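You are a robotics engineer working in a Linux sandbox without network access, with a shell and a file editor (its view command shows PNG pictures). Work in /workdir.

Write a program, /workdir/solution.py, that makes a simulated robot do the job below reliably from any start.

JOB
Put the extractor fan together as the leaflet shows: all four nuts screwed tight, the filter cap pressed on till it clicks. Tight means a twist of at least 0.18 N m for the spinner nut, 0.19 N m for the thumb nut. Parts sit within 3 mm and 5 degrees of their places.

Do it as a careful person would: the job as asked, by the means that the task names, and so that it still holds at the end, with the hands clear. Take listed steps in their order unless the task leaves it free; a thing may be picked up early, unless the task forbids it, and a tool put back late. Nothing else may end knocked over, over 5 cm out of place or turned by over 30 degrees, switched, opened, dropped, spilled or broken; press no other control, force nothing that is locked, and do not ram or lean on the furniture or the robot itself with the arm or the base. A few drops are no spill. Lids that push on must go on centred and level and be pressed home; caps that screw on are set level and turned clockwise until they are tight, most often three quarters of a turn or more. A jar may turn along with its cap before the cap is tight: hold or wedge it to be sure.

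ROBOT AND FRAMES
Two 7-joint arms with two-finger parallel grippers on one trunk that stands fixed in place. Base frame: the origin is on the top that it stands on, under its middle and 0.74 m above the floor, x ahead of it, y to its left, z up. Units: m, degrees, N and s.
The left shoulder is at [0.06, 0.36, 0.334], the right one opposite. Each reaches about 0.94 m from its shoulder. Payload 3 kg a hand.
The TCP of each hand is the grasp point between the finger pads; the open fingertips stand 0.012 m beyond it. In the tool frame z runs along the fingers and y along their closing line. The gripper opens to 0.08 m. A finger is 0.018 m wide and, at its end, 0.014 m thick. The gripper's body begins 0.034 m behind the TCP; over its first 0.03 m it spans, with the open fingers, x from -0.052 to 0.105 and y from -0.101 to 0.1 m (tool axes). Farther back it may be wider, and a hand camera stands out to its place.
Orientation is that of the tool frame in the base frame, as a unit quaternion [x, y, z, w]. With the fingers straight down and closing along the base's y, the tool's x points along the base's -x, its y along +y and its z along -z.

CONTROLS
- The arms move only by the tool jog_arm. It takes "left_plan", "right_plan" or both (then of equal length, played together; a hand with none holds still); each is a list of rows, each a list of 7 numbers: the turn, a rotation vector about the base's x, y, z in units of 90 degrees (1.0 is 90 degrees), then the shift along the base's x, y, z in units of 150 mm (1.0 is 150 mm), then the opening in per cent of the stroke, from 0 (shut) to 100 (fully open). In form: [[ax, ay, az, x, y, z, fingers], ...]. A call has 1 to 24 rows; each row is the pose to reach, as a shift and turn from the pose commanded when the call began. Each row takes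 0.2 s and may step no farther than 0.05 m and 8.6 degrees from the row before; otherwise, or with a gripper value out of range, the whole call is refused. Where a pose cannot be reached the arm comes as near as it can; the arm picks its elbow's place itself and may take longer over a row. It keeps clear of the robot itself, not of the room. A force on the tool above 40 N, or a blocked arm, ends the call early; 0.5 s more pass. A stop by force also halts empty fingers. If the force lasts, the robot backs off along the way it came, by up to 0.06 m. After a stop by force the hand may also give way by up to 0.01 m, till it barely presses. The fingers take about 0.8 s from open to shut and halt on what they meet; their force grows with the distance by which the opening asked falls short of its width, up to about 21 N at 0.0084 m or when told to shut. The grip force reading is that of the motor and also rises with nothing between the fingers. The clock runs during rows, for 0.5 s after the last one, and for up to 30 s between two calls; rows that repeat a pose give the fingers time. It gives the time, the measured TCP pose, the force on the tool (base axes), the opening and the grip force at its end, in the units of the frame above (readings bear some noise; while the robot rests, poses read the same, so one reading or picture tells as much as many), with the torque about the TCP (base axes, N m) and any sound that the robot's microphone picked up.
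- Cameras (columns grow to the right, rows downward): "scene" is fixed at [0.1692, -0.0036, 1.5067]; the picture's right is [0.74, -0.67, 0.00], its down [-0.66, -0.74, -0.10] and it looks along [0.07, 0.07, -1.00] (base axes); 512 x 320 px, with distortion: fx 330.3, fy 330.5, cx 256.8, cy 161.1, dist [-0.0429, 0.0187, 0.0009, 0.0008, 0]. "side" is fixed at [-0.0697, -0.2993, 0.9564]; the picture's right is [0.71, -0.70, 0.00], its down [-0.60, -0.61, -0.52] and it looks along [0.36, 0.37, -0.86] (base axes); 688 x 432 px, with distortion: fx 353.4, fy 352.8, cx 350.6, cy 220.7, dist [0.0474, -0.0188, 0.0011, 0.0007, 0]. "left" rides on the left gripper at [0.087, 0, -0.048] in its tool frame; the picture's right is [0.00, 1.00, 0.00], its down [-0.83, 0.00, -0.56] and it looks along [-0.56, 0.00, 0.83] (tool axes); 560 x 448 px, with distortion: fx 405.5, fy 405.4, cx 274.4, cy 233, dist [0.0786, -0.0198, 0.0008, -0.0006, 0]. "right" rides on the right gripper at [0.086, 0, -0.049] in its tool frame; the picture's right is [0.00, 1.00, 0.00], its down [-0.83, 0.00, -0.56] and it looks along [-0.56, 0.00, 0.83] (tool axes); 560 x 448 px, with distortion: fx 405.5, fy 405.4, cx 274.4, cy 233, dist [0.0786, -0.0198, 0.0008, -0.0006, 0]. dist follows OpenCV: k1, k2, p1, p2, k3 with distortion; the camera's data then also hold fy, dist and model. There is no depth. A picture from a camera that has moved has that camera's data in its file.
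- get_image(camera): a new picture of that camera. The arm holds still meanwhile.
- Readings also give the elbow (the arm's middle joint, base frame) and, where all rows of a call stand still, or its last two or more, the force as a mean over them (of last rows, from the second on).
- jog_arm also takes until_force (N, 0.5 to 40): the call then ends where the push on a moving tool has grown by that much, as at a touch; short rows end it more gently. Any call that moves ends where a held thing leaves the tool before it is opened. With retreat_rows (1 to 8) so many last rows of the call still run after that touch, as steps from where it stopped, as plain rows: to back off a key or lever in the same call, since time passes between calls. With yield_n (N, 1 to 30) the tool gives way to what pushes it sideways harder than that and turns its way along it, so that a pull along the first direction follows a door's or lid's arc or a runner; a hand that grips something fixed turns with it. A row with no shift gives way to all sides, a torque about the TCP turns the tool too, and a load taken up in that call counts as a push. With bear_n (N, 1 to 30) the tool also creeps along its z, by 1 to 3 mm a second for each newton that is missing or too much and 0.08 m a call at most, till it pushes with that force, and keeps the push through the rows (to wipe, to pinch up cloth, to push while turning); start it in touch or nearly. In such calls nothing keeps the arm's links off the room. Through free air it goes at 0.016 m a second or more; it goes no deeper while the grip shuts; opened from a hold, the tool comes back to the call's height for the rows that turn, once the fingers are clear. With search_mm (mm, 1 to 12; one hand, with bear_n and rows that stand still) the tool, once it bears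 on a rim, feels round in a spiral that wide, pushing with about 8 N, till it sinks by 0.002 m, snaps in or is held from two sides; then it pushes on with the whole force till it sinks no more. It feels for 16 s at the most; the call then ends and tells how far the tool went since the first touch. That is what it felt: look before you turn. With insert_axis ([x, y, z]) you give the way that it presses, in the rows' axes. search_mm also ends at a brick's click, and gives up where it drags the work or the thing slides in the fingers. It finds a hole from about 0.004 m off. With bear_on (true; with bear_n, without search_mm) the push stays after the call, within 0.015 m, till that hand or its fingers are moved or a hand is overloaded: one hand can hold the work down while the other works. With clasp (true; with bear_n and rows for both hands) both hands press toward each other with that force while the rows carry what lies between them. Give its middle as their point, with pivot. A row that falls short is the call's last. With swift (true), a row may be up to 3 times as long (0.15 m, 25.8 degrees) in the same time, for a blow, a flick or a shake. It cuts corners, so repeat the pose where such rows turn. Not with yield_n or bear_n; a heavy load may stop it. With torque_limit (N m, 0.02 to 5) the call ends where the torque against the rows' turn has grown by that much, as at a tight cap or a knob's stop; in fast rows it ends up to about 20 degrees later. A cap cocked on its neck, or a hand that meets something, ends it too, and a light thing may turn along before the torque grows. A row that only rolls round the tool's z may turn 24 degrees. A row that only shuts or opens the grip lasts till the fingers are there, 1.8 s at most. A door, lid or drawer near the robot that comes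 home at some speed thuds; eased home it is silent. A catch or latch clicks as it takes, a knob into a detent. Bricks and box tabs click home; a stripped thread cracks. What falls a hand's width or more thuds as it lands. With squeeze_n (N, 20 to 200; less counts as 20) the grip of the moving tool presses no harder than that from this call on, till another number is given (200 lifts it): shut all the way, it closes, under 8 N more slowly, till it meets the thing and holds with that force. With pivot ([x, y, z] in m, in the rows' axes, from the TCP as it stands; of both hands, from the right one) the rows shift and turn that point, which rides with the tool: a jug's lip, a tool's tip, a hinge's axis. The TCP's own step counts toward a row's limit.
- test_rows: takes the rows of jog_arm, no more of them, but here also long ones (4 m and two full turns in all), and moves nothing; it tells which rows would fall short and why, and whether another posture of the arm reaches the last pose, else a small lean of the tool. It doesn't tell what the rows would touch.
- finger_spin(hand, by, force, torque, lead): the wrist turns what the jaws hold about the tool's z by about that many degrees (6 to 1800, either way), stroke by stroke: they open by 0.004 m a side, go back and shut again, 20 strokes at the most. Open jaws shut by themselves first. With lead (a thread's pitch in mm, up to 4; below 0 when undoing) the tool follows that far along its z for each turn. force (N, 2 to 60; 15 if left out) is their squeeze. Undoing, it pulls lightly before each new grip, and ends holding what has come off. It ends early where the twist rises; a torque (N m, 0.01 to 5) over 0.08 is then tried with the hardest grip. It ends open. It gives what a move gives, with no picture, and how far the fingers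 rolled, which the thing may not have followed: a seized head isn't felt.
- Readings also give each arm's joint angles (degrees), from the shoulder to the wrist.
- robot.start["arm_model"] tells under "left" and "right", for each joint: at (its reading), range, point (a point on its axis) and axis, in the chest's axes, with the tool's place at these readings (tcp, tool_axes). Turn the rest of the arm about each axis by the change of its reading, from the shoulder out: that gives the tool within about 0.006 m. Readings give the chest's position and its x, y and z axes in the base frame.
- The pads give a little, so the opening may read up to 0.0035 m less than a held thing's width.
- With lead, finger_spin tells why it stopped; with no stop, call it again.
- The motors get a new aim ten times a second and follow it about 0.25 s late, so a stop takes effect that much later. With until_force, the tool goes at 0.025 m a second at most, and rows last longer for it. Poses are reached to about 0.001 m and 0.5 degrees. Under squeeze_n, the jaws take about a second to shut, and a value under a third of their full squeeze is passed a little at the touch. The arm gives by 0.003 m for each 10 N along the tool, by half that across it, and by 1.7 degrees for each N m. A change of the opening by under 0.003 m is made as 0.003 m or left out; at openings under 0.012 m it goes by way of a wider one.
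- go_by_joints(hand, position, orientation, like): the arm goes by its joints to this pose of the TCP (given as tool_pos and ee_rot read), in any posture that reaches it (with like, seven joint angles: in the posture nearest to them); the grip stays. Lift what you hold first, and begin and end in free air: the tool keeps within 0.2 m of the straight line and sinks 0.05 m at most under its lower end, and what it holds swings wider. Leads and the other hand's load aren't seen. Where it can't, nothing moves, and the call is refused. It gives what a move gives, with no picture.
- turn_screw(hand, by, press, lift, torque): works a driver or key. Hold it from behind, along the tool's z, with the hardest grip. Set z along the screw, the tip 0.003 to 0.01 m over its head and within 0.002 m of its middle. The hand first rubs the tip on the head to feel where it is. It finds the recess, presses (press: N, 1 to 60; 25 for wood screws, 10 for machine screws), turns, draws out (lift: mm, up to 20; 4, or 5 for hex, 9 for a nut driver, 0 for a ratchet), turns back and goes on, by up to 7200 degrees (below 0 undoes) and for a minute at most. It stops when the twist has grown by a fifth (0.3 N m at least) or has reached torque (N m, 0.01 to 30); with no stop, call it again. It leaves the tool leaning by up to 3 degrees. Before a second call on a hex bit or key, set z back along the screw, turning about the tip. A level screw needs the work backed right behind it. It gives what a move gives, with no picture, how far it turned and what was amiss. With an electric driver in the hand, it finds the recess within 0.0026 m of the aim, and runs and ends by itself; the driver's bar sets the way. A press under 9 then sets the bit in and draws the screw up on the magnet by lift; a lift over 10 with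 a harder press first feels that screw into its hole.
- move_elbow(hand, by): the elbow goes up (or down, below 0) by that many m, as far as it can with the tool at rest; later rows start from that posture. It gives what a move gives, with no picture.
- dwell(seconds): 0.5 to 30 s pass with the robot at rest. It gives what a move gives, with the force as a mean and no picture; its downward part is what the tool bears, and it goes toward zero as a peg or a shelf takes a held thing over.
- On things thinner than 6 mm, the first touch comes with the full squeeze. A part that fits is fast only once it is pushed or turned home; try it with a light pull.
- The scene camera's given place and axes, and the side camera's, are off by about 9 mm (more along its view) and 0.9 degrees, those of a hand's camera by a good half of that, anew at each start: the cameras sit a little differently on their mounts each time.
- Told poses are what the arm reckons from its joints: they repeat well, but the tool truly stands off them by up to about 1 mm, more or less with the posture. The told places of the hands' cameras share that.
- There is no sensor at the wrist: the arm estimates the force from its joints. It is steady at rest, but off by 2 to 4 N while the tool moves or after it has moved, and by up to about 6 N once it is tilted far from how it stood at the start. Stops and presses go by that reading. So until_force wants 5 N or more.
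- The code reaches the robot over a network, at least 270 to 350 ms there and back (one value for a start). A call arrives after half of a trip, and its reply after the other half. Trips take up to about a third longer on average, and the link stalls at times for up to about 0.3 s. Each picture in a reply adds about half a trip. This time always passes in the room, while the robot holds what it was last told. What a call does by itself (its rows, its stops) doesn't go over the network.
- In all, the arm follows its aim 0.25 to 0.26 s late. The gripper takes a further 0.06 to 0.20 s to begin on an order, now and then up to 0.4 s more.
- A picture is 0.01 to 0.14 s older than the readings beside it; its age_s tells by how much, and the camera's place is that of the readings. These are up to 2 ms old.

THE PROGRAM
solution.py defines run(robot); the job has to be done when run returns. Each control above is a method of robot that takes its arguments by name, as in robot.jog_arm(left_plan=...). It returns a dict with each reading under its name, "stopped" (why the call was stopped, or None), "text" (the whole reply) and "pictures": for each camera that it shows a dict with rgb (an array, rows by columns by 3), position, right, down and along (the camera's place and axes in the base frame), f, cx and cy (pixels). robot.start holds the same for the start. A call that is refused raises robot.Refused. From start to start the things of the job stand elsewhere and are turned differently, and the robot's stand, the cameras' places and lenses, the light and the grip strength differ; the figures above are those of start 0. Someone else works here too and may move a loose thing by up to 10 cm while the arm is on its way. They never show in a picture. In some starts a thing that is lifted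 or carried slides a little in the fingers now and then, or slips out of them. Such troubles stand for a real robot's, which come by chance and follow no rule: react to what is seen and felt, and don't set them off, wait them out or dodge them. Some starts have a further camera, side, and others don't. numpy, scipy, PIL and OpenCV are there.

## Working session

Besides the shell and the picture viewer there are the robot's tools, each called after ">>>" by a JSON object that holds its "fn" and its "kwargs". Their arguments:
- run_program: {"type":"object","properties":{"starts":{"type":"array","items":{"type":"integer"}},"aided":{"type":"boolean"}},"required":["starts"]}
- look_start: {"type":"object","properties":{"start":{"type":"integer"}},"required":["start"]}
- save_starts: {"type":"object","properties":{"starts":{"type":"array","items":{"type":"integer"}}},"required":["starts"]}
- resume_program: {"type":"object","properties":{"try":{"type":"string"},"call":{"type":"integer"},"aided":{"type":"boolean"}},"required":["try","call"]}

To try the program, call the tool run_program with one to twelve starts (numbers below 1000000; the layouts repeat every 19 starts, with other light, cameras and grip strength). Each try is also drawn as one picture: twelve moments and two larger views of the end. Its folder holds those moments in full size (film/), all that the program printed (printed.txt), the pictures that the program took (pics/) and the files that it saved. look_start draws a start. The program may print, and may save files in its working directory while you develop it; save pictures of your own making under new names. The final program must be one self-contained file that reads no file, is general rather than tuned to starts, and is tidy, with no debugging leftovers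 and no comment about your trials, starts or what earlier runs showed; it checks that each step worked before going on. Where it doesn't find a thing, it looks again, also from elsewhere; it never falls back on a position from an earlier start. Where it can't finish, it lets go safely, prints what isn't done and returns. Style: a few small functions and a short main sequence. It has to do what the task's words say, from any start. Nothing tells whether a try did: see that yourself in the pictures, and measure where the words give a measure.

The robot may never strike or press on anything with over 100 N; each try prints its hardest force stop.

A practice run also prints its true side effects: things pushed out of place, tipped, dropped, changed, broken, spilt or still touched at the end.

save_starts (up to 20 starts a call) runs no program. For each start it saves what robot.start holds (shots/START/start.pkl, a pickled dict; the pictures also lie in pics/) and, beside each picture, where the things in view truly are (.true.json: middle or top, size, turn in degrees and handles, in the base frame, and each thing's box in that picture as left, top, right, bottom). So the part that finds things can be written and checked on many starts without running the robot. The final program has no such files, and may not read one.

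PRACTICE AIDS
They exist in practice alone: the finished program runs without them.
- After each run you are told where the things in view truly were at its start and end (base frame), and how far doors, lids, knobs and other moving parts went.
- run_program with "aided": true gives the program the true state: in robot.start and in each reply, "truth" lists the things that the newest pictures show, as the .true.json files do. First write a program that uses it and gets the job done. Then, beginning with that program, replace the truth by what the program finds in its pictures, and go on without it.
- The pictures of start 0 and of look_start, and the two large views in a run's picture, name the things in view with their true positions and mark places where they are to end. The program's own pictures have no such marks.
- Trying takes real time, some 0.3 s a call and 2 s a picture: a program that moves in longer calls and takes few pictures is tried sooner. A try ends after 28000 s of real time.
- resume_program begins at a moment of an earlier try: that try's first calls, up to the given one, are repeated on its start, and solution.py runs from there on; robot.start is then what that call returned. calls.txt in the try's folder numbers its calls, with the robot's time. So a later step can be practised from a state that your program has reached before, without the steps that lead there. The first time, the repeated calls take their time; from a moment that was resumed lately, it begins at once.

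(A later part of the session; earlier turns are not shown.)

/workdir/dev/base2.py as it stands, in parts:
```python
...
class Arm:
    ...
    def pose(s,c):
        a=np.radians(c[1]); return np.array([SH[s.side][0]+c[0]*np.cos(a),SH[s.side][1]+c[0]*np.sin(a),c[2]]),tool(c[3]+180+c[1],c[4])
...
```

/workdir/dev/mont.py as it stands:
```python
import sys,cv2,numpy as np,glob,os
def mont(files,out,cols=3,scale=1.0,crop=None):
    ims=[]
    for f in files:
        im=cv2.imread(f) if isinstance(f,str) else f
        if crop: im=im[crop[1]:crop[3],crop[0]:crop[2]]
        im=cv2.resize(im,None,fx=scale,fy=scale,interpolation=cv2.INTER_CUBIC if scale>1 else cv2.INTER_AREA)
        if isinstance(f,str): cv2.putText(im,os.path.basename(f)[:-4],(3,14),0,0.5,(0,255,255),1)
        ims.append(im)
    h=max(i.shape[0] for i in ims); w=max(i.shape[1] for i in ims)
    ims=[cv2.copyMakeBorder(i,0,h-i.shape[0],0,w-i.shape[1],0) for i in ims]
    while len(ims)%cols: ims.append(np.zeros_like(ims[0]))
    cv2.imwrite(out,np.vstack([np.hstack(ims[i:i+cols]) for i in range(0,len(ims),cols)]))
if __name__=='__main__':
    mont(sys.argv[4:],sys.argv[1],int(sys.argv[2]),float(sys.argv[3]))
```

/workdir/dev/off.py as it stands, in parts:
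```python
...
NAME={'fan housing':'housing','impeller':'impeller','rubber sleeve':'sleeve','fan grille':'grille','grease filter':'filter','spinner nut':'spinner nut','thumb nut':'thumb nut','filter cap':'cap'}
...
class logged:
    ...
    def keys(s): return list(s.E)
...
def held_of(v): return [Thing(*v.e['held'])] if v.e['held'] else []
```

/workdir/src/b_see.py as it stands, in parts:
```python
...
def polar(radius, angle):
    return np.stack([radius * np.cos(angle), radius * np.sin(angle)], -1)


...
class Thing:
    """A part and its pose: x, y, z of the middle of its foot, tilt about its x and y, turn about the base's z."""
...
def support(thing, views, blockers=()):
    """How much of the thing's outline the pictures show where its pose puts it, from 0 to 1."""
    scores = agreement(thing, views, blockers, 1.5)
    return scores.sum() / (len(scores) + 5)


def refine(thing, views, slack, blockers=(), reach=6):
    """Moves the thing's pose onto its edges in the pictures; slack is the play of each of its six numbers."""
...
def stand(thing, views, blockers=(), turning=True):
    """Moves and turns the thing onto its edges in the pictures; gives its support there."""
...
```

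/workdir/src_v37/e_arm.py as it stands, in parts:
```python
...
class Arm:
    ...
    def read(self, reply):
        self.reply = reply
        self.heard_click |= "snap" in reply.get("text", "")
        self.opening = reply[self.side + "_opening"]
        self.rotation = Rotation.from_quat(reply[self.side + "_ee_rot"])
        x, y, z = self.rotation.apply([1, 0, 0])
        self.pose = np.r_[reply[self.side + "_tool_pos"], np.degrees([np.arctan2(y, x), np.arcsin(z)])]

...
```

```bash
cd /workdir; cat src/c_find.py src/d_room.py
```

```text
# ---------------------------------------------------------------- finding parts

def band(image, inner, outer):
    """The mean of a table map over a ring round each cell."""
    size = int(outer / CELL) + 2
    rho = np.hypot(*np.mgrid[-size:size + 1, -size:size + 1]) * CELL
    ring = np.clip(np.minimum(outer - rho, rho - inner + (inner == 0)) / CELL + 0.5, 0, 1)
    return cv2.filter2D(image, -1, (ring / ring.sum()).astype(np.float32))


def greyness(tint):
    return np.clip(tint / 0.3 - 0.3, 0, 1)


def peaks(scores, least):
    """The cells of a table map's peaks, the highest first."""
    cells = np.argwhere((scores > least) & (scores == ndimage.maximum_filter(scores, 21)))
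    return sorted(map(tuple, cells), key=lambda cell: -scores[cell])


def lumps(views, bare):
    """Places on once bare wood where the pictures agree that something small stands or lies."""
    total = seen = 0
    for view in views:
        tint, _, clear = view.from_above(0.012)
        grey, whole = greyness(tint), band(clear, 0, 0.026) > 0.9
        total, seen = total + whole * (band(grey, 0, 0.009) - band(grey, 0.018, 0.026)), seen + whole
    return [TABLE[cell] for cell in peaks(bare * total / (seen + 0.2), 0.55)]


def likeness(view, name):
    """A table map of how much each place looks like the middle of such a part."""
    _, _, outer, _, top, *_ = KINDS[name].edged[0]
    tint, light, clear = view.from_above(top * {"sleeve": 0.5, "spinner nut": 0.75}.get(name, 1))
    grey = greyness(tint)

    def mean(image, near, far):
        return band(image * clear, near, far) / np.maximum(band(clear, near, far), 0.01)

    if name == "impeller":
        blue = np.clip(tint / 0.3 - 2.7, 0, 1)
        tests = [mean(blue, 0, .02), (mean(blue, .055, .068) - mean(blue, .072, .085)) / 0.45,
                 0.6 + mean(light, .007, .012) - mean(light, 0, .003)]
    elif name == "housing":
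        tests = [mean(grey, .080, .096) - 0.7 * mean(grey, .100, .112), 1]
    elif name == "grille":
        tests = [mean(grey, 0, .010), (mean(grey, .074, .079) - mean(grey, .082, .088)) / 0.65,
                 2 - 2 * np.abs(mean(grey, .03, .072) - 0.4) / 0.6]
    elif name == "filter":
        tests = [mean(grey, .030, .068) - mean(grey, .071, .082), 2 - 2 * mean(grey, 0, .012)]
    else:
        face = mean(light, .005, outer - .002)
        hole, dark = face - mean(light, 0, .002), mean(light, outer + .008, outer + .016) - face
        uneven = np.sqrt(np.abs(mean(light ** 2, 0, outer - .004) - mean(light, 0, outer - .004) ** 2))
        tests = [mean(grey, outer / 2, outer - .001) - mean(grey, outer + .002, outer + .008)]
        tests += {"thumb nut": [hole / 0.4, 1.4 - dark / 0.4], "sleeve": [dark / 0.7],
                  "spinner nut": [2.5 - uneven / 0.1, 2 - dark / 0.3],
                  "cap": [2.2 - uneven / 0.07, 0.4 - dark / 0.4]}[name]
    seen = band(clear, 0, outer + .006) > (0.6 if outer > 0.05 else 0.9)
    return tests[0] * np.prod([np.clip(test, 0, 1) for test in tests[1:]], axis=0) * seen


def sightings(views, name):
    """Pairs of a score and a part of this kind that the pictures seem to show on the table, the best first."""
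    maps = np.array([likeness(view, name) for view in views])
    best, found = maps.max(0), []
    for cell in peaks(best, 0.4)[:10]:
        showing = [view for view, scores in zip(views, maps) if scores[cell] > 0.6 * best[cell]]
        thing = Thing(name, TABLE[cell])
        found.append((best[cell] * stand(thing, showing), thing))
    return sorted(found, key=lambda pair: -pair[0])


def apart(thing, others):
    """Whether the thing stands beside the others, and so is not just a hub or a lug of theirs."""
    hubs = [other.to_base([tube.x, tube.y, 0])[:2] for other in others for tube in other.tubes]
    return (all(np.linalg.norm(thing.xy - other.xy) > thing.radius + other.radius - 0.02 for other in others)
            and all(np.linalg.norm(thing.xy - hub) > 0.015 for hub in hubs))


def identify(views, names, known=()):
    """The parts on the table, other than the known ones, that best fit the pictures: at most one for each name."""
    pairs = [pair for name in dict.fromkeys(names) for pair in sightings(views, name)]
    wanted, things = list(names), []
    for score, thing in sorted(pairs, key=lambda pair: (pair[1].radius < 0.05, -pair[0])):
        if score > 0.25 and thing.name in wanted and apart(thing, [*known, *things]):
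            wanted.remove(thing.name)
            things.append(thing)
    return things


def with_fallen(parts, names, spots, fan):
    """The parts, less small ones that are at none of the spots, and with missing small ones at the spots left over."""
    parts = [part for part in parts if not part.small or any(np.linalg.norm(part.xy - spot) < 0.02 for spot in spots)]
    for name in (Counter(names) - Counter(part.name for part in parts)).elements():
        guesses = [Thing(name, spot) for spot in spots]
        parts += [guess for guess in guesses if guess.small and apart(guess, [fan, *parts])][:1]
    return parts


def tipped_postures(thing, view, blockers):
    """The likeliest few of the ways in which the part may have come to rest after a fall."""
    for tilt in np.radians(TILTS[thing.name]):
        z = max(radius * np.sin(tilt) - height * np.cos(tilt) for *_, outer, bottom, top, bevel in thing.tubes
                for radius, height in ((outer, bottom), (outer, top - bevel), (outer - bevel, top)))
        ways = np.radians(range(0, 360, 15 if thing.small else 30))
        guesses = [Thing(thing.name, [*thing.middle[:2], z, *polar(tilt, way), thing.pose[5]]) for way in ways]
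        yield from sorted(guesses, key=lambda guess: -view.seek(guess, blockers))[:4 if thing.small else 2]


def locate(thing, view, blockers, turning=True):
    """Measures how the thing stands, even if it has been moved or has tipped; gives its support there."""
    doubt = 0.07 if thing.small else 0.2
    best = stand(thing, [view], blockers, turning) - doubt * thing.tipped
    if best < 0.48:
        upright = deepcopy(thing)
        upright.pose[2:5] = 0
        view.seek(upright, blockers)
        for guess in [upright, *tipped_postures(thing, view, blockers)]:
            fit = stand(guess, [view], blockers, turning) - doubt * guess.tipped
            if fit > max(best + 0.03, 0.3) and (guess is upright or guess.tilt > 8 or guess.pose[2] > 0.008):
                best, thing.pose = fit, guess.pose
    return best


def rise_of(seat, fan, view):
    """How far above this seat the picture shows such a part on its pin; None if it shows none there."""
    guesses = [Thing(seat.name, seat.pose + [0, 0, rise, 0, 0, 0])
               for rise in np.arange(0, seat.slide, 0.003)]
    scores = [refine(guess, [view], [.0002, .0002, .003, 0, 0, .003], [fan], reach=4) for guess in guesses]
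    best = guesses[np.argmax(scores)]
    bare, covered = agreement(fan, [view], [], 1.5), agreement(fan, [view], [best], 1.5)
    shows_through = (bare.sum() - covered.sum() + 2) / (len(bare) - len(covered) + 4)
    return best.pose[2] - seat.pose[2] if max(scores) > 0.16 + 0.7 * shows_through else None


def calibrate(camera, views, marks):
    """Finds the error of the camera's mount with which its pictures agree about where the marks are."""
    names, places = [mark.name for mark in marks], np.array([mark.xy for mark in marks])
    for reach in (0.03, 0.004):
        seen = []
        for view in views:
            for thing in identify([view], names):
                misses = np.linalg.norm(places - thing.xy, axis=1) + (np.array(names) != thing.name)
                if misses.min() < reach:
                    top = thing.edged[0].top
                    seen.append((view, misses.argmin(), top, view.project(lift(thing.xy, top))))
        if len(seen) < len(views):
            raise Mishap("too few parts in sight to calibrate a camera by")

        def misfit(guess):
            camera.error, spots = guess[:6], guess[6:].reshape(-1, 2)
            pixels = [view.project(lift(spots[k], top)) - pixel for view, k, top, pixel in seen]
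            return np.r_[np.ravel(pixels), camera.error / 0.03, (spots - places).ravel() / 0.03]

        best = least_squares(misfit, np.r_[camera.error, places.ravel()], loss="soft_l1", f_scale=0.5, x_scale=1e-3).x
        camera.error, places = best[:6], best[6:].reshape(-1, 2)


# ---------------------------------------------------------------- the room

def disc(radius):
    size = round(radius / CELL)
    return (np.hypot(*np.mgrid[-size:size + 1, -size:size + 1]) <= size + 0.3).astype(np.uint8)


def distance_to(xy):
    return np.linalg.norm(TABLE - xy, axis=2)


def cells_of(points):
    cells = np.rint((points[..., :2] - TABLE[0, 0]) / CELL).astype(int)
    return tuple(np.moveaxis(np.clip(cells, 0, np.subtract(TABLE.shape[:2], 1)), -1, 0))


def headroom(points, heights):
    return points[..., 2] - heights[cells_of(points)]


class Room:
    """How high all but the fan's parts may stand. What no picture shows as plain wood is taken: by a
    leaflet that slopes up at the far side, by a wall if it runs all along the top, or else by clutter.
    Beyond the map's far edge is another wall, whose window sill overhangs the top."""

    def __init__(self, views, parts):
        known = np.any([distance_to(part.xy) < 1.15 * part.radius + 0.012 for part in parts], axis=0)
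        free = known.copy()
        for view in views:
            tint, light, clear = view.from_above(0)
            edges = np.uint8((cv2.morphologyEx(light, cv2.MORPH_GRADIENT, disc(0.003)) > 0.23) & ~known)
            blobs = cv2.morphologyEx(cv2.morphologyEx(edges, cv2.MORPH_CLOSE, disc(0.014)), cv2.MORPH_OPEN, disc(0.008))
            free |= (np.abs(tint) < 0.3) & (blobs == 0) & (clear > 0.99)
        taken = cv2.morphologyEx(np.uint8(~free), cv2.MORPH_OPEN, disc(0.004))
        taken = cv2.morphologyEx(taken, cv2.MORPH_CLOSE, disc(0.02))
        far, y = TABLE[..., 0] > 0.48, TABLE[0, :, 1]
        self.fixed = taken * np.where(far, np.minimum(1.4 * CELL * np.cumsum(taken * far, axis=0), 0.28), 0.11)
        self.wall = y[(taken.mean(0) > 0.9) & (y > 0.4)].min(initial=y[-1])
        self.fixed[(TABLE[..., 0] > 0.70) & (y < self.wall - 0.3)] = self.fixed[-1] = 0.28

    def heights(self, things, margin, target=None):
        """A table map of the room's and the things' heights, grown sideways by margin.
        Of the target, which the fingers are to go round, only what stands off its axis counts."""
        heights = np.zeros(TABLE.shape[:2], np.float32)
        tops = [(thing.to_base([tube.x, tube.y, tube.top]) + [0, 0, tube.outer * np.hypot(*thing.axis[:2])], tube)
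                for thing in things for tube in thing.tubes if thing is not target or tube.x or tube.y]
        for middle, tube in sorted(tops, key=lambda top: top[0][2]):
            cv2.circle(heights, cells_of(middle)[::-1], round(tube.outer / CELL), middle[2], -1)
        return cv2.dilate(np.maximum(heights, self.fixed, dtype=np.float32), disc(margin))

    def space(self, things):
        """A table map of the distance to the nearest thing of any kind."""
        return ndimage.distance_transform_edt(self.heights(things, 0) == 0) * CELL
```

```bash
cd /workdir; cat dev/off.py; grep -h HELD runs/03[057]_*/log.txt | python3 -c "
import sys,re,numpy as np
from collections import defaultdict
D=defaultdict(list)
for l in sys.stdin:
    m=re.search(r'HELD (.*?) +err \[ *(\S+) +(\S+) *\] dz (\S+) tilt (\d+)(?: yaw (\S+))?',l)
    if m: D[m[1]].append([float(m[i] or 0) for i in range(2,7)])
for k,v in D.items():
    v=np.array(v); bad=(np.hypot(v[:,0],v[:,1])>1.6)|(abs(v[:,2])>1.5)|(v[:,3]>2)|(abs(v[:,4])>1.2)
    print(k,len(v),bad.sum(),v[bad].tolist())
"
```

```text
import sys,json,glob,os,pickle
sys.path.insert(0,'/workdir/dev')
for f in sorted(glob.glob('/workdir/src/*.py')): exec(compile(open(f).read(),f,'exec'))
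from mont import mont
from lay import things as _th
np.set_printoptions(precision=4,suppress=True,linewidth=170)
NAME={'fan housing':'housing','impeller':'impeller','rubber sleeve':'sleeve','fan grille':'grille','grease filter':'filter','spinner nut':'spinner nut','thumb nut':'thumb nut','filter cap':'cap'}
def true_things(start):
    os.chdir('/workdir'); out=[]
    for t in _th(start%19):
        if t['name'] in NAME:
            n=NAME[t['name']]; c=np.array(t['centre'][:2]); a=np.radians(t['yaw']+90)
            if n=='grille': c=c-polar(0.0095,a)
            out.append(Thing(n,[*c,0,0,0,a]))
    return out
class Cam:
    def __init__(s):
        A=Rotation.from_matrix(np.array([[0,1,0],[-.829,0,-.559],[-.559,0,.829]]).T); s.tool=A.inv(); s.tcp=A.inv().apply([-0.087,0,0.048]); s.error=np.zeros(6); s.wood=-0.55
def load(f,cam,opening=0.08):
    j=json.load(open(f[:-4]+'.json')); j['rgb']=cv2.imread(f)[...,::-1].copy(); j['position']=np.array(j['position']); v=View(cam,j,opening); v.name=f; return v
def views_of(d,cams=None):
    cams=cams or {'left':Cam(),'right':Cam()}
    return [load(f,cams[f[:-4].split('_')[-1]]) for f in sorted(glob.glob(d+'/pics/*.png')) if '/000_' not in f and f[:-4].split('_')[-1] in cams],cams
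def draw(v,things,s=1,blockers=(),crop=None):
    im=cv2.resize(np.ascontiguousarray(v.shot['rgb'][...,::-1]),None,fx=s,fy=s,interpolation=cv2.INTER_CUBIC)
    for t in things:
        l,n,o,w=v.match(t,1.5,blockers)
        if len(l):
            for u,k,oo in zip(v.project(t.to_base(l)),w,o): cv2.circle(im,tuple(int(q) for q in np.round(((u+.5)*s-.5)*16)),10 if s<3 else 20,(0,255,0) if k>.3 and abs(oo)<1 else (0,0,255),-1,cv2.LINE_AA,4)
    if crop:
        t=things[0]; u=v.project(t.to_base([0,0,t.edged[0][5]*.7]))*s; h=crop*s//2
        im=cv2.getRectSubPix(im,(2*h,2*h),(float(round(u[0]))+.5,float(round(u[1]))+.5))
    return im
class logged:
    "views of a logged run by call number, loaded on demand"
    def __init__(s,d):
        F=[f for f in sorted(glob.glob(d+'/pics/*.png'),key=lambda f:int(os.path.basename(f).split('_')[0])) if '/000_' not in f]
        E=pickle.load(open(d+'/views.pkl','rb')); s.E={e['n']:(e,f) for e,f in zip(E,F[-len(E):])}; s.cams={}
        for e in E:
            c=Cam(); c.error,c.wood,c.tcp,c.tool=e['error'],e['wood'],e['tcp'],Rotation.from_quat(e['tool']); s.cams[e['side']]=c
    def keys(s): return list(s.E)
    def __getitem__(s,n):
        e,f=s.E[n]; v=load(f,s.cams[e['side']],e['opening']); v.e=e; return v
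def true_fan(v):
    "the fan as the truth has it, with the parts that are seated; and the parts that are on it but not seated"
    T=v.e['truth']; h=[t for t in T if t['name']=='fan housing'][0]; a=np.radians(h['yaw']+90)
    fan=Thing('housing',[*h['centre'][:2],0,0,0,a]); on=[]
    for t in T:
        n=NAME.get(t['name'])
        if n and n!='housing':
            for k in range(KINDS[n].count):
                s=fan.seat_for(n,k); dz=t['foot_top_z'][0]-s.pose[2]
                if np.linalg.norm(s.xy-t['centre'][:2])<(0.012 if n=='grille' else 0.005) and -0.002<dz<0.008: on.append((n,k,dz))
    return fan,on
def fan_of(v,skip=None):
    fan,on=true_fan(v)
    for n,k,dz in on:
        if (n,k)!=skip and dz<0.002: fan.take_in(fan.seat_for(n,k))
    return fan
def held_of(v): return [Thing(*v.e['held'])] if v.e['held'] else []
impeller 35 28 [[-1.1, -1.8, 0.4, 0.0, 0.0], [-0.5, -1.7, 0.4, 0.0, 0.0], [-1.6, 1.8, 0.8, 1.0, 0.0], [0.3, -2.5, 0.3, 0.0, 0.0], [1.6, -1.4, -0.0, 0.0, 0.0], [1.6, -0.7, -0.5, 0.0, 0.0], [2.4, -0.7, 0.1, 0.0, 0.0], [-2.0, -1.3, -0.7, 0.0, 0.0], [1.8, -0.5, 0.6, 0.0, 0.0], [0.6, -1.5, 0.4, 0.0, 0.0], [-2.1, 0.1, -0.6, 0.0, 0.0], [-1.8, 1.1, -0.3, 0.0, 0.0], [-0.9, -1.6, 0.3, 0.0, 0.0], [2.3, 1.3, -0.0, 0.0, 0.0], [1.2, 1.8, -0.4, 0.0, 0.0], [1.2, 2.0, -0.1, 0.0, 0.0], [1.0, 2.6, 0.6, 0.0, 0.0], [1.8, -1.7, -0.3, 0.0, 0.0], [1.8, -0.9, 0.5, 0.0, 0.0], [1.6, -1.2, -0.5, 0.0, 0.0], [1.5, -0.7, 0.2, 0.0, 0.0], [-1.9, 0.5, 0.1, 1.0, 0.0], [-1.6, -0.9, -0.1, 0.0, 0.0], [1.8, -1.1, 0.1, 0.0, 0.0], [-1.4, 0.8, 0.4, 0.0, 0.0], [0.6, 1.7, 0.3, 0.0, 0.0], [2.6, 0.3, 0.4, 0.0, 0.0], [1.7, -1.9, -0.2, 0.0, 0.0]]
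spinner nut 35 2 [[0.6, -1.7, 0.3, 1.0, 0.0], [-0.4, 1.7, -0.2, 0.0, 0.0]]
sleeve 115 13 [[0.2, 1.9, -0.1, 0.0, 0.0], [1.4, 1.1, 0.4, 0.0, 0.0], [0.8, 1.8, 0.6, 0.0, 0.0], [-1.5, -2.7, -0.3, 0.0, 0.0], [-0.9, -1.8, -0.5, 1.0, 0.0], [-0.8, -2.4, 0.4, 0.0, 0.0], [1.0, 0.5, -2.2, 1.0, 0.0], [0.6, -2.2, 0.5, 0.0, 0.0], [1.2, -1.6, 1.0, 0.0, 0.0], [0.9, -2.4, -0.5, 0.0, 0.0], [1.5, -0.9, 0.9, 0.0, 0.0], [-2.3, 1.0, 0.8, 0.0, 0.0], [0.2, -1.8, 1.0, 0.0, 0.0]]
grille 36 10 [[1.7, 0.6, 0.2, 0.0, 0.0], [2.3, -0.3, -0.0, 0.0, 0.3], [0.4, -0.6, -0.7, 1.0, -2.6], [0.0, -0.2, -0.2, 0.0, 1.5], [0.2, -0.8, -4.6, 1.0, -1.7], [-1.8, -0.8, 0.3, 0.0, 0.1], [-0.6, -0.4, -1.0, 0.0, 4.4], [0.3, 0.5, -4.4, 0.0, -2.9], [-0.4, -0.4, -4.8, 0.0, 1.5], [-0.5, -1.6, 0.1, 0.0, -0.2]]
thumb nut 115 22 [[1.4, 1.3, 0.0, 0.0, 0.0], [-1.1, -2.1, 0.1, 0.0, 0.0], [-1.2, -2.3, -0.1, 1.0, 0.0], [-0.7, -2.9, 0.5, 2.0, 0.0], [-1.1, -1.8, -0.1, 1.0, 0.0], [0.5, -0.4, -2.5, 1.0, 0.0], [-0.6, -1.7, -0.0, 1.0, 0.0], [0.1, 1.7, 0.4, 0.0, 0.0], [-1.0, -1.8, 0.6, 0.0, 0.0], [-1.1, -2.7, -0.4, 1.0, 0.0], [-0.7, 1.6, -0.2, 0.0, 0.0], [0.2, -1.7, 0.0, 1.0, 0.0], [-0.3, 3.0, -0.6, 180.0, 0.0], [0.2, 2.3, -0.2, 1.0, 0.0], [0.2, 1.6, -0.2, 0.0, 0.0], [0.3, 2.5, -0.2, 0.0, 0.0], [0.6, 2.3, -0.2, 0.0, 0.0], [-0.0, 3.0, -0.6, 0.0, 0.0], [-0.1, 1.9, -0.1, 0.0, 0.0], [0.6, 0.2, -7.3, 1.0, 0.0], [-0.6, -0.1, -3.0, 0.0, 0.0], [-0.2, -1.7, 0.4, 0.0, 0.0]]
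filter 33 4 [[0.9, 1.4, 0.3, 0.0, 0.0], [-1.1, -1.8, 0.5, 1.0, 0.0], [0.8, -1.4, -1.2, 0.0, 0.0], [0.4, -0.6, -4.7, 0.0, 0.0]]
cap 33 3 [[1.5, 1.5, 0.7, 0.0, 0.0], [-0.7, -2.3, -0.1, 0.0, 0.0], [0.5, -1.9, 0.3, 0.0, 0.0]]
```

```bash
cd /workdir; cat > dev/t50.py <<'E'
exec(open('/workdir/dev/off.py').read())
from multiprocessing import Pool
def one(d):
    L=logged(d); out=[]
    for n in L.keys():
        e=L.E[n][0]
        if e['held'] and e['held'][0] in sys.argv[1].split(',') and e['truth']:
            v=L[n]; t=held_of(v)[0]; name=t.name
            c=[x for x in e['truth'] if NAME.get(x['name'])==name]
            if not c: continue
            x=min(c,key=lambda x:np.linalg.norm(np.array(x['centre'])-t.pose[:3])); p=np.array(x['centre'],float); a=np.radians(x['yaw']+90)
            if name=='grille': p[:2]-=polar(0.0095,a)
            p[2]-=x['size'][2]/2
            def err(t): return np.r_[(t.pose[:3]-p)*1000,((np.degrees(t.pose[5]-a)+60)%120-60)*t.keyed].round(1)
            e0=err(t); s0=support(t,[v])
            best=None
            G=[Thing(name,t.pose+[0,0,dz,0,0,np.radians(k)]) for dz in (0,-0.004) for k in ((-4,0,4) if t.keyed else (0,))]
            S=[refine(g,[v],[.001,.001,.003,0,0,.03*t.keyed]) for g in G]
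            g=G[int(np.argmax(S))]
            g1=Thing(name,t.pose); s1=refine(g1,[v],[.001,.001,.003,0,0,.03*t.keyed],reach=12)
            out.append(f"{d[-11:]} {n} {name} {e0} {s0:.2f} -> {err(g)} {max(S):.2f} | {err(g1)} {s1:.2f}")
    return out
if __name__=='__main__':
    for o in Pool(4).map(one,sorted(glob.glob('/workdir/runs/03[57]_*'))):
        for l in o: print(l)
E
nproc; time python3 dev/t50.py grille
```

```text
2
35_start100 286 grille [-0.8  0.  -0.3 -0.4] 0.15 -> [-1.1 -0.4  0.5 -0.4] 0.64 | [-1.1 -0.4  0.5 -0.4] 0.64
35_start101 314 grille [-0.2 -0.7 -0.   0. ] 0.20 -> [-0.6 -0.7  1.   0.1] 0.62 | [-0.6 -0.7  1.   0.1] 0.62
35_start102 258 grille [ 0.  -0.2  0.2  1.5] 0.13 -> [-0.1  0.7  2.9  0.5] 0.48 | [-0.1  0.7  3.   0.3] 0.48
35_start103 312 grille [ 0.1 -1.1 -0.3  0.3] 0.11 -> [0.9 0.3 0.2 0.4] 0.52 | [0.9 0.3 0.2 0.4] 0.52
35_start104 280 grille [-0.9 -0.8 -0.1  0.5] 0.17 -> [ 0.7 -0.   1.1 -0. ] 0.56 | [ 0.7 -0.   1.1 -0. ] 0.56
35_start105 245 grille [ 0.2 -0.6 -0.2  0.2] 0.22 -> [ 0.5 -1.2  0.1 -0.1] 0.49 | [ 0.5 -1.2  0.1  0.3] 0.48
35_start106 249 grille [-0.2  0.8 -0.5 -0.3] 0.14 -> [-0.7  0.8  0.4 -0.3] 0.59 | [-0.7  0.8  0.4 -0.3] 0.59
035_start94 310 grille [ 0.2 -0.8  4.6 -1.7] 0.18 -> [ 0.7 -0.2  0.4 -0.3] 0.59 | [ 0.8  0.   2.7 -0.2] 0.21
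035_start95 262 grille [ 0.8 -0.4  0.5  0.1] 0.10 -> [ 0.9 -0.7  1.9  0.1] 0.57 | [ 0.9 -0.7  1.9  0.1] 0.57
035_start97 252 grille [-1.1 -0.7 -0.   0.1] 0.14 -> [-0.4 -0.8  1.9  0.2] 0.58 | [-0.4 -0.8  1.9  0.2] 0.58
035_start98 258 grille [ 0.9 -0.2 -0.1  0.6] 0.16 -> [ 1.9 -0.3  0.6  0.4] 0.56 | [ 1.9 -0.3  0.5  0.4] 0.56
035_start99 250 grille [-1.8 -0.8 -0.3  0.1] 0.20 -> [-1.4 -0.  -0.1  0.3] 0.60 | [-1.4 -0.  -0.1  0.3] 0.60
37_start107 295 grille [-0.  -0.4 -0.7  0.3] 0.24 -> [0.4 0.6 0.2 0.2] 0.62 | [0.4 0.6 0.2 0.2] 0.62
37_start108 326 grille [-0.   0.9  0.  -0.7] 0.10 -> [ 0.8  0.  -1.2  0.7] 0.19 | [ 1.  -0.5  0.8 -0.7] 0.59
37_start109 278 grille [-1.  -1.2 -0.1  0.2] 0.31 -> [-0.4 -1.2  0.   0.1] 0.58 | [-0.4 -1.2  0.   0.1] 0.58
37_start110 327 grille [ 0.3 -0.1  1.  -0.7] 0.15 -> [ 0.8 -0.2  2.4 -0.6] 0.54 | [ 0.8 -0.2  2.4 -0.6] 0.54
37_start111 270 grille [-0.6 -0.4  1.   4.4] 0.30 -> [-0.8 -0.7  1.2  0.1] 0.56 | [-0.8 -0.7  1.1  4.1] 0.54
37_start112 251 grille [-1.  -1.2  0.1  0.3] 0.12 -> [-0.6  0.4 -0.2  0.4] 0.63 | [-0.5  0.4 -0.2  0.3] 0.63
37_start114 322 grille [ 0.1 -1.   0.  -0.5] 0.22 -> [-0.4 -0.8  0.3 -0.7] 0.61 | [-0.4 -0.8  0.3 -0.7] 0.61
37_start116 260 grille [-0.4 -0.7  0.3 -0.1] 0.15 -> [-0.6 -0.6  1.7 -0.3] 0.51 | [-0.6 -0.6  1.7 -0.3] 0.51
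37_start117 246 grille [ 0.3  0.5  4.4 -2.9] 0.20 -> [ 0.3  0.3 -0.3  0.2] 0.55 | [ 0.2  0.2  0.4 -1.4] 0.39
37_start117 299 grille [ 0.1  0.7 -0.2 -0.5] 0.44 -> [ 0.2  0.5 -0.1 -0.3] 0.53 | [ 0.2  0.5 -0.1 -0.2] 0.53
37_start118 289 grille [-0.4 -0.4  4.8  1.5] 0.14 -> [-0.  -0.9  1.  -0.3] 0.55 | [-0.  -0.9  1.1 -0.3] 0.55
37_start119 278 grille [-0.5 -1.6 -0.1 -0.2] 0.16 -> [ 0.1 -0.2  1.6 -0.2] 0.57 | [ 0.1 -0.2  1.6 -0.2] 0.57
real	0m5.617s
user	0m9.739s
sys	0m0.228s
```

```bash
cd /workdir; python3 - <<'E'
s=open('dev/t50.py').read()
a=s.index("            best=None"); b=s.index("    return out")
s=s[:a]+'''            g1=Thing(name,t.pose); s1=stand(g1,[v])
            G=[Thing(name,t.pose-[0,0,dz,0,0,0]) for dz in (0,0.004)]
            S=[(refine(g,[v],[.001,.001,.003,0,0,0],reach=12),stand(g,[v]))[1] for g in G]
            g=G[int(np.argmax(S))]
            out.append(f"{d[-11:]} {n} {name} {e0} {s0:.2f} -> {err(g)} {max(S):.2f} | {err(g1)} {s1:.2f}")
'''+s[b:]
s=s.replace('03[57]_*','03[057]_*').replace('Pool(4)','Pool(2)')
open('dev/t50.py','w').write(s)
E
time python3 dev/t50.py grille
```

```text
030_start82 241 grille [-0.4 -0.6 -0.3  0.6] 0.23 -> [ 0.3 -0.4 -0.1  0.4] 0.53 | [ 0.3 -0.4 -0.3  0.4] 0.51
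030_start83 218 grille [ 0.7 -1.  -0.  -0.1] 0.24 -> [-0.2 -0.5  1.3  0.4] 0.58 | [ 0.2 -0.8 -0.   2.3] 0.28
030_start84 266 grille [ 0.2 -0.3 -0.  -0.4] 0.16 -> [ 0.5 -0.5  0.9 -0.5] 0.51 | [ 0.3 -0.8 -0.  -0.1] 0.39
030_start85 243 grille [ 0.3  0.3 -0.2  0.4] 0.13 -> [-0.4  0.6  0.9  0.3] 0.54 | [-0.6  0.3 -0.2 58.5] 0.28
030_start86 237 grille [ 0.5 -1.1  0.  -0.5] 0.24 -> [-0.2 -1.1  1.  -0.4] 0.63 | [ 0.2 -1.2  0.  -0.6] 0.31
030_start87 350 grille [-0.9 -0.4  0.2 -0.2] 0.14 -> [-0.1  0.4  0.9 -0.1] 0.57 | [-0.3  0.3  0.2  0. ] 0.38
030_start88 263 grille [ 1.7  0.6 -0.2  0. ] 0.30 -> [1.8 1.2 0.7 0. ] 0.52 | [ 1.8  0.8 -0.2 -0. ] 0.31
030_start89 278 grille [ 1.1 -0.7  0.5 -0.6] 0.18 -> [ 1.4  0.4  2.4 -0.1] 0.51 | [1.5 0.  0.5 1.4] 0.21
030_start90 252 grille [-0.9 -1.   0.4 -0.1] 0.23 -> [-0.3 -0.6  1.9  0. ] 0.58 | [-0.8 -1.1  0.4  0.3] 0.24
030_start91 282 grille [ 2.3 -0.3  0.   0.3] 0.13 -> [ 2.3  1.1  1.1 -0.1] 0.49 | [ 2.4  0.7  0.  -0.1] 0.22
030_start92 240 grille [-0.5 -1.5 -0.4  0. ] 0.19 -> [-0.1 -0.8  0.9  0.1] 0.49 | [ 0.1 -1.2 -0.4  0.2] 0.24
030_start93 292 grille [ 0.4 -0.6  0.7 -2.6] 0.17 -> [ 1.1  0.4  2.4 -4.5] 0.59 | [ 1.1 -0.1  0.7  1.8] 0.23
35_start100 286 grille [-0.8  0.  -0.3 -0.4] 0.15 -> [-1.1 -0.4  0.5 -0.4] 0.63 | [-1.2 -0.8 -0.3 -0.7] 0.36
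35_start101 314 grille [-0.2 -0.7 -0.   0. ] 0.20 -> [-0.6 -0.7  1.   0.1] 0.62 | [-0.7 -1.1 -0.   0.3] 0.29
35_start102 258 grille [ 0.  -0.2  0.2  1.5] 0.13 -> [ -0.1   0.7   2.9 -60. ] 0.48 | [ 0.2 -0.3  0.2 57.7] 0.14
35_start103 312 grille [ 0.1 -1.1 -0.3  0.3] 0.11 -> [0.9 0.3 0.2 0.4] 0.52 | [ 0.9  0.1 -0.3  0.6] 0.42
35_start104 280 grille [-0.9 -0.8 -0.1  0.5] 0.17 -> [ 0.7 -0.1  1.1 -0. ] 0.56 | [ 0.2 -0.2 -0.1  0.5] 0.30
35_start105 245 grille [ 0.2 -0.6 -0.2  0.2] 0.22 -> [ 0.5 -1.2  0.1 -0.1] 0.49 | [ 0.6 -1.3 -0.2 -0.3] 0.45
35_start106 249 grille [-0.2  0.8 -0.5 -0.3] 0.14 -> [-0.7  0.8  0.4 -0.3] 0.59 | [-1.   0.5 -0.5 -0.2] 0.30
035_start94 310 grille [ 0.2 -0.8  4.6 -1.7] 0.18 -> [ 0.7 -0.2  0.4 -7.7] 0.56 | [ 0.8 -0.2  4.6 59.9] 0.25
035_start95 262 grille [ 0.8 -0.4  0.5  0.1] 0.10 -> [ 0.9 -0.7  1.9  0. ] 0.57 | [ 0.5 -1.1  0.5 -0. ] 0.22
035_start97 252 grille [-1.1 -0.7 -0.   0.1] 0.14 -> [-0.4 -0.8  1.9  0.2] 0.58 | [-0.8 -1.2 -0.   2.3] 0.21
035_start98 258 grille [ 0.9 -0.2 -0.1  0.6] 0.16 -> [ 1.9 -0.2  0.4  0.4] 0.55 | [ 2.  -0.  -0.1  0.7] 0.48
035_start99 250 grille [-1.8 -0.8 -0.3  0.1] 0.20 -> [-1.4 -0.  -0.1  0.3] 0.60 | [-1.5 -0.  -0.3  0.3] 0.57
37_start107 295 grille [-0.  -0.4 -0.7  0.3] 0.24 -> [0.4 0.6 0.2 0.2] 0.62 | [ 0.7  0.4 -0.7  0.4] 0.40
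37_start108 326 grille [-0.   0.9  0.  -0.7] 0.10 -> [ 1.  -0.5  0.8 -0.7] 0.59 | [ 1.2 -0.8  0.  -1.4] 0.41
37_start109 278 grille [-1.  -1.2 -0.1  0.2] 0.31 -> [-0.4 -1.2  0.   0.1] 0.58 | [-0.4 -1.3 -0.1  0. ] 0.57
37_start110 327 grille [ 0.3 -0.1  1.  -0.7] 0.15 -> [ 0.8 -0.2  2.4 -0.6] 0.54 | [ 1.2 -0.4  1.  -0.4] 0.27
37_start111 270 grille [-0.6 -0.4  1.   4.4] 0.30 -> [-0.8 -0.7  1.1  0. ] 0.56 | [-0.8 -0.7  1.   0.1] 0.54
37_start112 251 grille [-1.  -1.2  0.1  0.3] 0.12 -> [-0.6  0.4 -0.2  0.3] 0.63 | [-0.5  0.5  0.1  0.2] 0.56
37_start114 322 grille [ 0.1 -1.   0.  -0.5] 0.22 -> [-0.4 -0.8  0.3 -0.7] 0.61 | [-0.5 -0.9  0.  -0.5] 0.52
37_start116 260 grille [-0.4 -0.7  0.3 -0.1] 0.15 -> [-0.6 -0.6  1.7 -0.3] 0.51 | [-0.9 -0.9  0.3 -1.9] 0.22
37_start117 246 grille [ 0.3  0.5  4.4 -2.9] 0.20 -> [ 0.3  0.3 -0.4  0.3] 0.55 | [ 0.3  0.1  4.4 -2.9] 0.25
37_start117 299 grille [ 0.1  0.7 -0.2 -0.5] 0.44 -> [ 0.2  0.5 -0.1 -0.3] 0.53 | [ 0.2  0.5 -0.2 -0.3] 0.53
37_start118 289 grille [-0.4 -0.4  4.8  1.5] 0.14 -> [-0.  -0.9  1.  -0.3] 0.55 | [-1.  -0.5  4.8 -0.6] 0.15
37_start119 278 grille [-0.5 -1.6 -0.1 -0.2] 0.16 -> [ 0.1 -0.2  1.6 -0.2] 0.57 | [-0.2 -0.8 -0.1  1.9] 0.21
real	0m31.982s
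user	0m54.418s
sys	0m0.259s
```

```bash
cd /workdir; python3 - <<'E'
s=open('dev/t50.py').read()
a=s.index("            g1=Thing(name,t.pose); s1=stand"); b=s.index("    return out")
s=s[:a]+'''            G=[Thing(name,t.pose+[0,0,dz,0,0,np.radians(k)]) for dz in (0,-0.004) for k in (-6,-4,-2,0,2,4,6)]
            S=[refine(g,[v],[.001,.001,.003,0,0,.02],reach=12) for g in G]
            g=G[int(np.argmax(S))]
            Y=np.array([err(x)[3] for x in G]); S=np.array(S); other=abs(Y-err(g)[3])>1.2
            out.append(f"{d[-11:]} {n} {e0} {s0:.2f} -> {err(g)} {max(S):.3f} | second {S[other].max(initial=0):.3f}")
'''+s[b:]
open('dev/t50.py','w').write(s)
E
time python3 dev/t50.py grille
```

```text
030_start82 241 [-0.4 -0.6 -0.3  0.6] 0.23 -> [ 0.3 -0.4 -0.1  0.4] 0.529 | second 0.492
030_start83 218 [ 0.7 -1.  -0.  -0.1] 0.24 -> [-0.2 -0.5  1.4  0.3] 0.585 | second 0.554
030_start84 266 [ 0.2 -0.3 -0.  -0.4] 0.16 -> [ 0.5 -0.5  0.9 -0.6] 0.518 | second 0.492
030_start85 243 [ 0.3  0.3 -0.2  0.4] 0.13 -> [-0.4  0.6  0.9  0.3] 0.536 | second 0.520
030_start86 237 [ 0.5 -1.1  0.  -0.5] 0.24 -> [-0.2 -1.1  1.  -0.3] 0.626 | second 0.606
030_start87 350 [-0.9 -0.4  0.2 -0.2] 0.14 -> [-0.1  0.4  0.9 -0.1] 0.569 | second 0.534
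030_start88 263 [ 1.7  0.6 -0.2  0. ] 0.30 -> [1.8 1.2 0.7 0. ] 0.522 | second 0.495
030_start89 278 [ 1.1 -0.7  0.5 -0.6] 0.18 -> [ 1.4  0.4  2.4 -0.1] 0.510 | second 0.475
030_start90 252 [-0.9 -1.   0.4 -0.1] 0.23 -> [-0.3 -0.6  1.9  0. ] 0.583 | second 0.526
030_start91 282 [ 2.3 -0.3  0.   0.3] 0.13 -> [ 2.3  1.1  1.2 -0.1] 0.487 | second 0.462
030_start92 240 [-0.5 -1.5 -0.4  0. ] 0.19 -> [-0.1 -0.8  0.9  0.1] 0.491 | second 0.467
030_start93 292 [ 0.4 -0.6  0.7 -2.6] 0.17 -> [1.1 0.4 2.4 0.1] 0.616 | second 0.585
35_start100 286 [-0.8  0.  -0.3 -0.4] 0.15 -> [-1.1 -0.4  0.5 -0.4] 0.635 | second 0.605
35_start101 314 [-0.2 -0.7 -0.   0. ] 0.20 -> [-0.6 -0.7  1.   0.1] 0.616 | second 0.567
35_start102 258 [ 0.  -0.2  0.2  1.5] 0.13 -> [-0.1  0.8  3.   0. ] 0.488 | second 0.462
35_start103 312 [ 0.1 -1.1 -0.3  0.3] 0.11 -> [0.9 0.3 0.2 0.4] 0.523 | second 0.503
35_start104 280 [-0.9 -0.8 -0.1  0.5] 0.17 -> [ 0.7 -0.   1.1 -0. ] 0.557 | second 0.514
35_start105 245 [ 0.2 -0.6 -0.2  0.2] 0.22 -> [ 0.5 -1.2  0.1 -0.2] 0.489 | second 0.464
35_start106 249 [-0.2  0.8 -0.5 -0.3] 0.14 -> [-0.7  0.8  0.4 -0.3] 0.590 | second 0.545
035_start94 310 [ 0.2 -0.8  4.6 -1.7] 0.18 -> [ 0.7 -0.2  0.4 -0.3] 0.590 | second 0.560
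035_start95 262 [ 0.8 -0.4  0.5  0.1] 0.10 -> [ 0.9 -0.7  1.9  0.1] 0.574 | second 0.537
035_start97 252 [-1.1 -0.7 -0.   0.1] 0.14 -> [-0.4 -0.8  1.9  0.2] 0.580 | second 0.549
035_start98 258 [ 0.9 -0.2 -0.1  0.6] 0.16 -> [ 1.9 -0.3  0.5  0.4] 0.563 | second 0.526
035_start99 250 [-1.8 -0.8 -0.3  0.1] 0.20 -> [-1.4 -0.  -0.1  0.3] 0.600 | second 0.547
37_start107 295 [-0.  -0.4 -0.7  0.3] 0.24 -> [0.4 0.6 0.2 0.2] 0.616 | second 0.581
37_start108 326 [-0.   0.9  0.  -0.7] 0.10 -> [ 1.  -0.5  0.8 -0.7] 0.594 | second 0.567
37_start109 278 [-1.  -1.2 -0.1  0.2] 0.31 -> [-0.4 -1.2  0.   0.1] 0.579 | second 0.539
37_start110 327 [ 0.3 -0.1  1.  -0.7] 0.15 -> [ 0.8 -0.2  2.4 -0.6] 0.539 | second 0.508
37_start111 270 [-0.6 -0.4  1.   4.4] 0.30 -> [-0.8 -0.7  1.2  0.1] 0.559 | second 0.538
37_start112 251 [-1.  -1.2  0.1  0.3] 0.12 -> [-0.5  0.4 -0.2  0.4] 0.630 | second 0.606
37_start114 322 [ 0.1 -1.   0.  -0.5] 0.22 -> [-0.4 -0.8  0.3 -0.7] 0.609 | second 0.571
37_start116 260 [-0.4 -0.7  0.3 -0.1] 0.15 -> [-0.6 -0.6  1.7 -0.3] 0.510 | second 0.492
37_start117 246 [ 0.3  0.5  4.4 -2.9] 0.20 -> [ 0.3  0.3 -0.3  0.2] 0.550 | second 0.514
37_start117 299 [ 0.1  0.7 -0.2 -0.5] 0.44 -> [ 0.2  0.5 -0.1 -0.3] 0.531 | second 0.501
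37_start118 289 [-0.4 -0.4  4.8  1.5] 0.14 -> [-0.  -0.9  1.1 -0.3] 0.554 | second 0.519
37_start119 278 [-0.5 -1.6 -0.1 -0.2] 0.16 -> [ 0.1 -0.2  1.6 -0.2] 0.573 | second 0.545
real	0m16.142s
user	0m27.017s
sys	0m0.216s
```

```bash
cd /workdir; grep -lE "tilt 1[67][0-9]|tilt 180" runs/0*/log.txt; grep -E "tilt 1[678][0-9]" runs/037_start108/log.txt | sed 's/  */ /g' | cut -c1-160 | head; grep -n MISHAP runs/037_start108/log.txt | head -4
```

```text
runs/022_start70/log.txt
runs/024_start61/log.txt
runs/024_start70/log.txt
runs/026_start65/log.txt
runs/026_start75/log.txt
runs/026_start81/log.txt
runs/027_start75/log.txt
runs/027_start78/log.txt
runs/028_start67/log.txt
runs/028_start68/log.txt
runs/028_start75/log.txt
runs/029_start65/log.txt
runs/029_start72/log.txt
runs/029_start74/log.txt
runs/029_start79/log.txt
runs/037_start108/log.txt
 418 1170.7 LOC thumb nut [ 0.358 -0.1366 0. ] sup 0.43 n 175 err [-0. -2.6] dz 0.0 tilt 180
 420 1173.7 LOC thumb nut [ 0.3575 -0.1335 0.0162 0.8086 -3.0177 -0.0568] sup 0.44 n 240 err [-0.5 0.5] dz -16.2 tilt 180
 433 1201.6 LOC thumb nut [ 0.3891 -0.2346 -1.6096] sup 0.41 n 176 err [-0.9 -2.6] dz 0.0 tilt 180
 435 1204.5 LOC thumb nut [ 0.389 -0.2319 0.0162 -2.2091 -2.2091 -1.5775] sup 0.40 n 243 err [-1. 0.1] dz -16.2 tilt 180
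 449 1243.2 LOC thumb nut [ 0.3906 -0.2287 -2.8096] sup 0.42 n 184 err [2.6 2.3] dz 0.0 tilt 180
 451 1246.0 LOC thumb nut [ 0.3915 -0.228 -2.8096] sup 0.25 n 256 err [3.5 3. ] dz 0.0 tilt 180
 459 1265.0 HELD thumb nut err [-0.3 3. ] dz -0.6 tilt 180
 467 1283.8 INSPECT thumb nut None 0.21 err [ 1.3 -1.5] dz -0.0 tilt 180
 511 1404.7 INSPECT thumb nut -4.3 0.55 err [ 0.1 -0. ] dz -0.0 tilt 180
 521 1492.1 INSPECT thumb nut -4.4 0.51 err [-0.8 0.2] dz -0.0 tilt 180
103: 117  268.9 MISHAP the spinner nut slipped out of the fingers
197: 206  592.5 MISHAP the sleeve is not where it was
390: 388 1100.8 MISHAP the thumb nut slipped out of the fingers
497: 467 1283.8 MISHAP the thumb nut is not seen in its place
```

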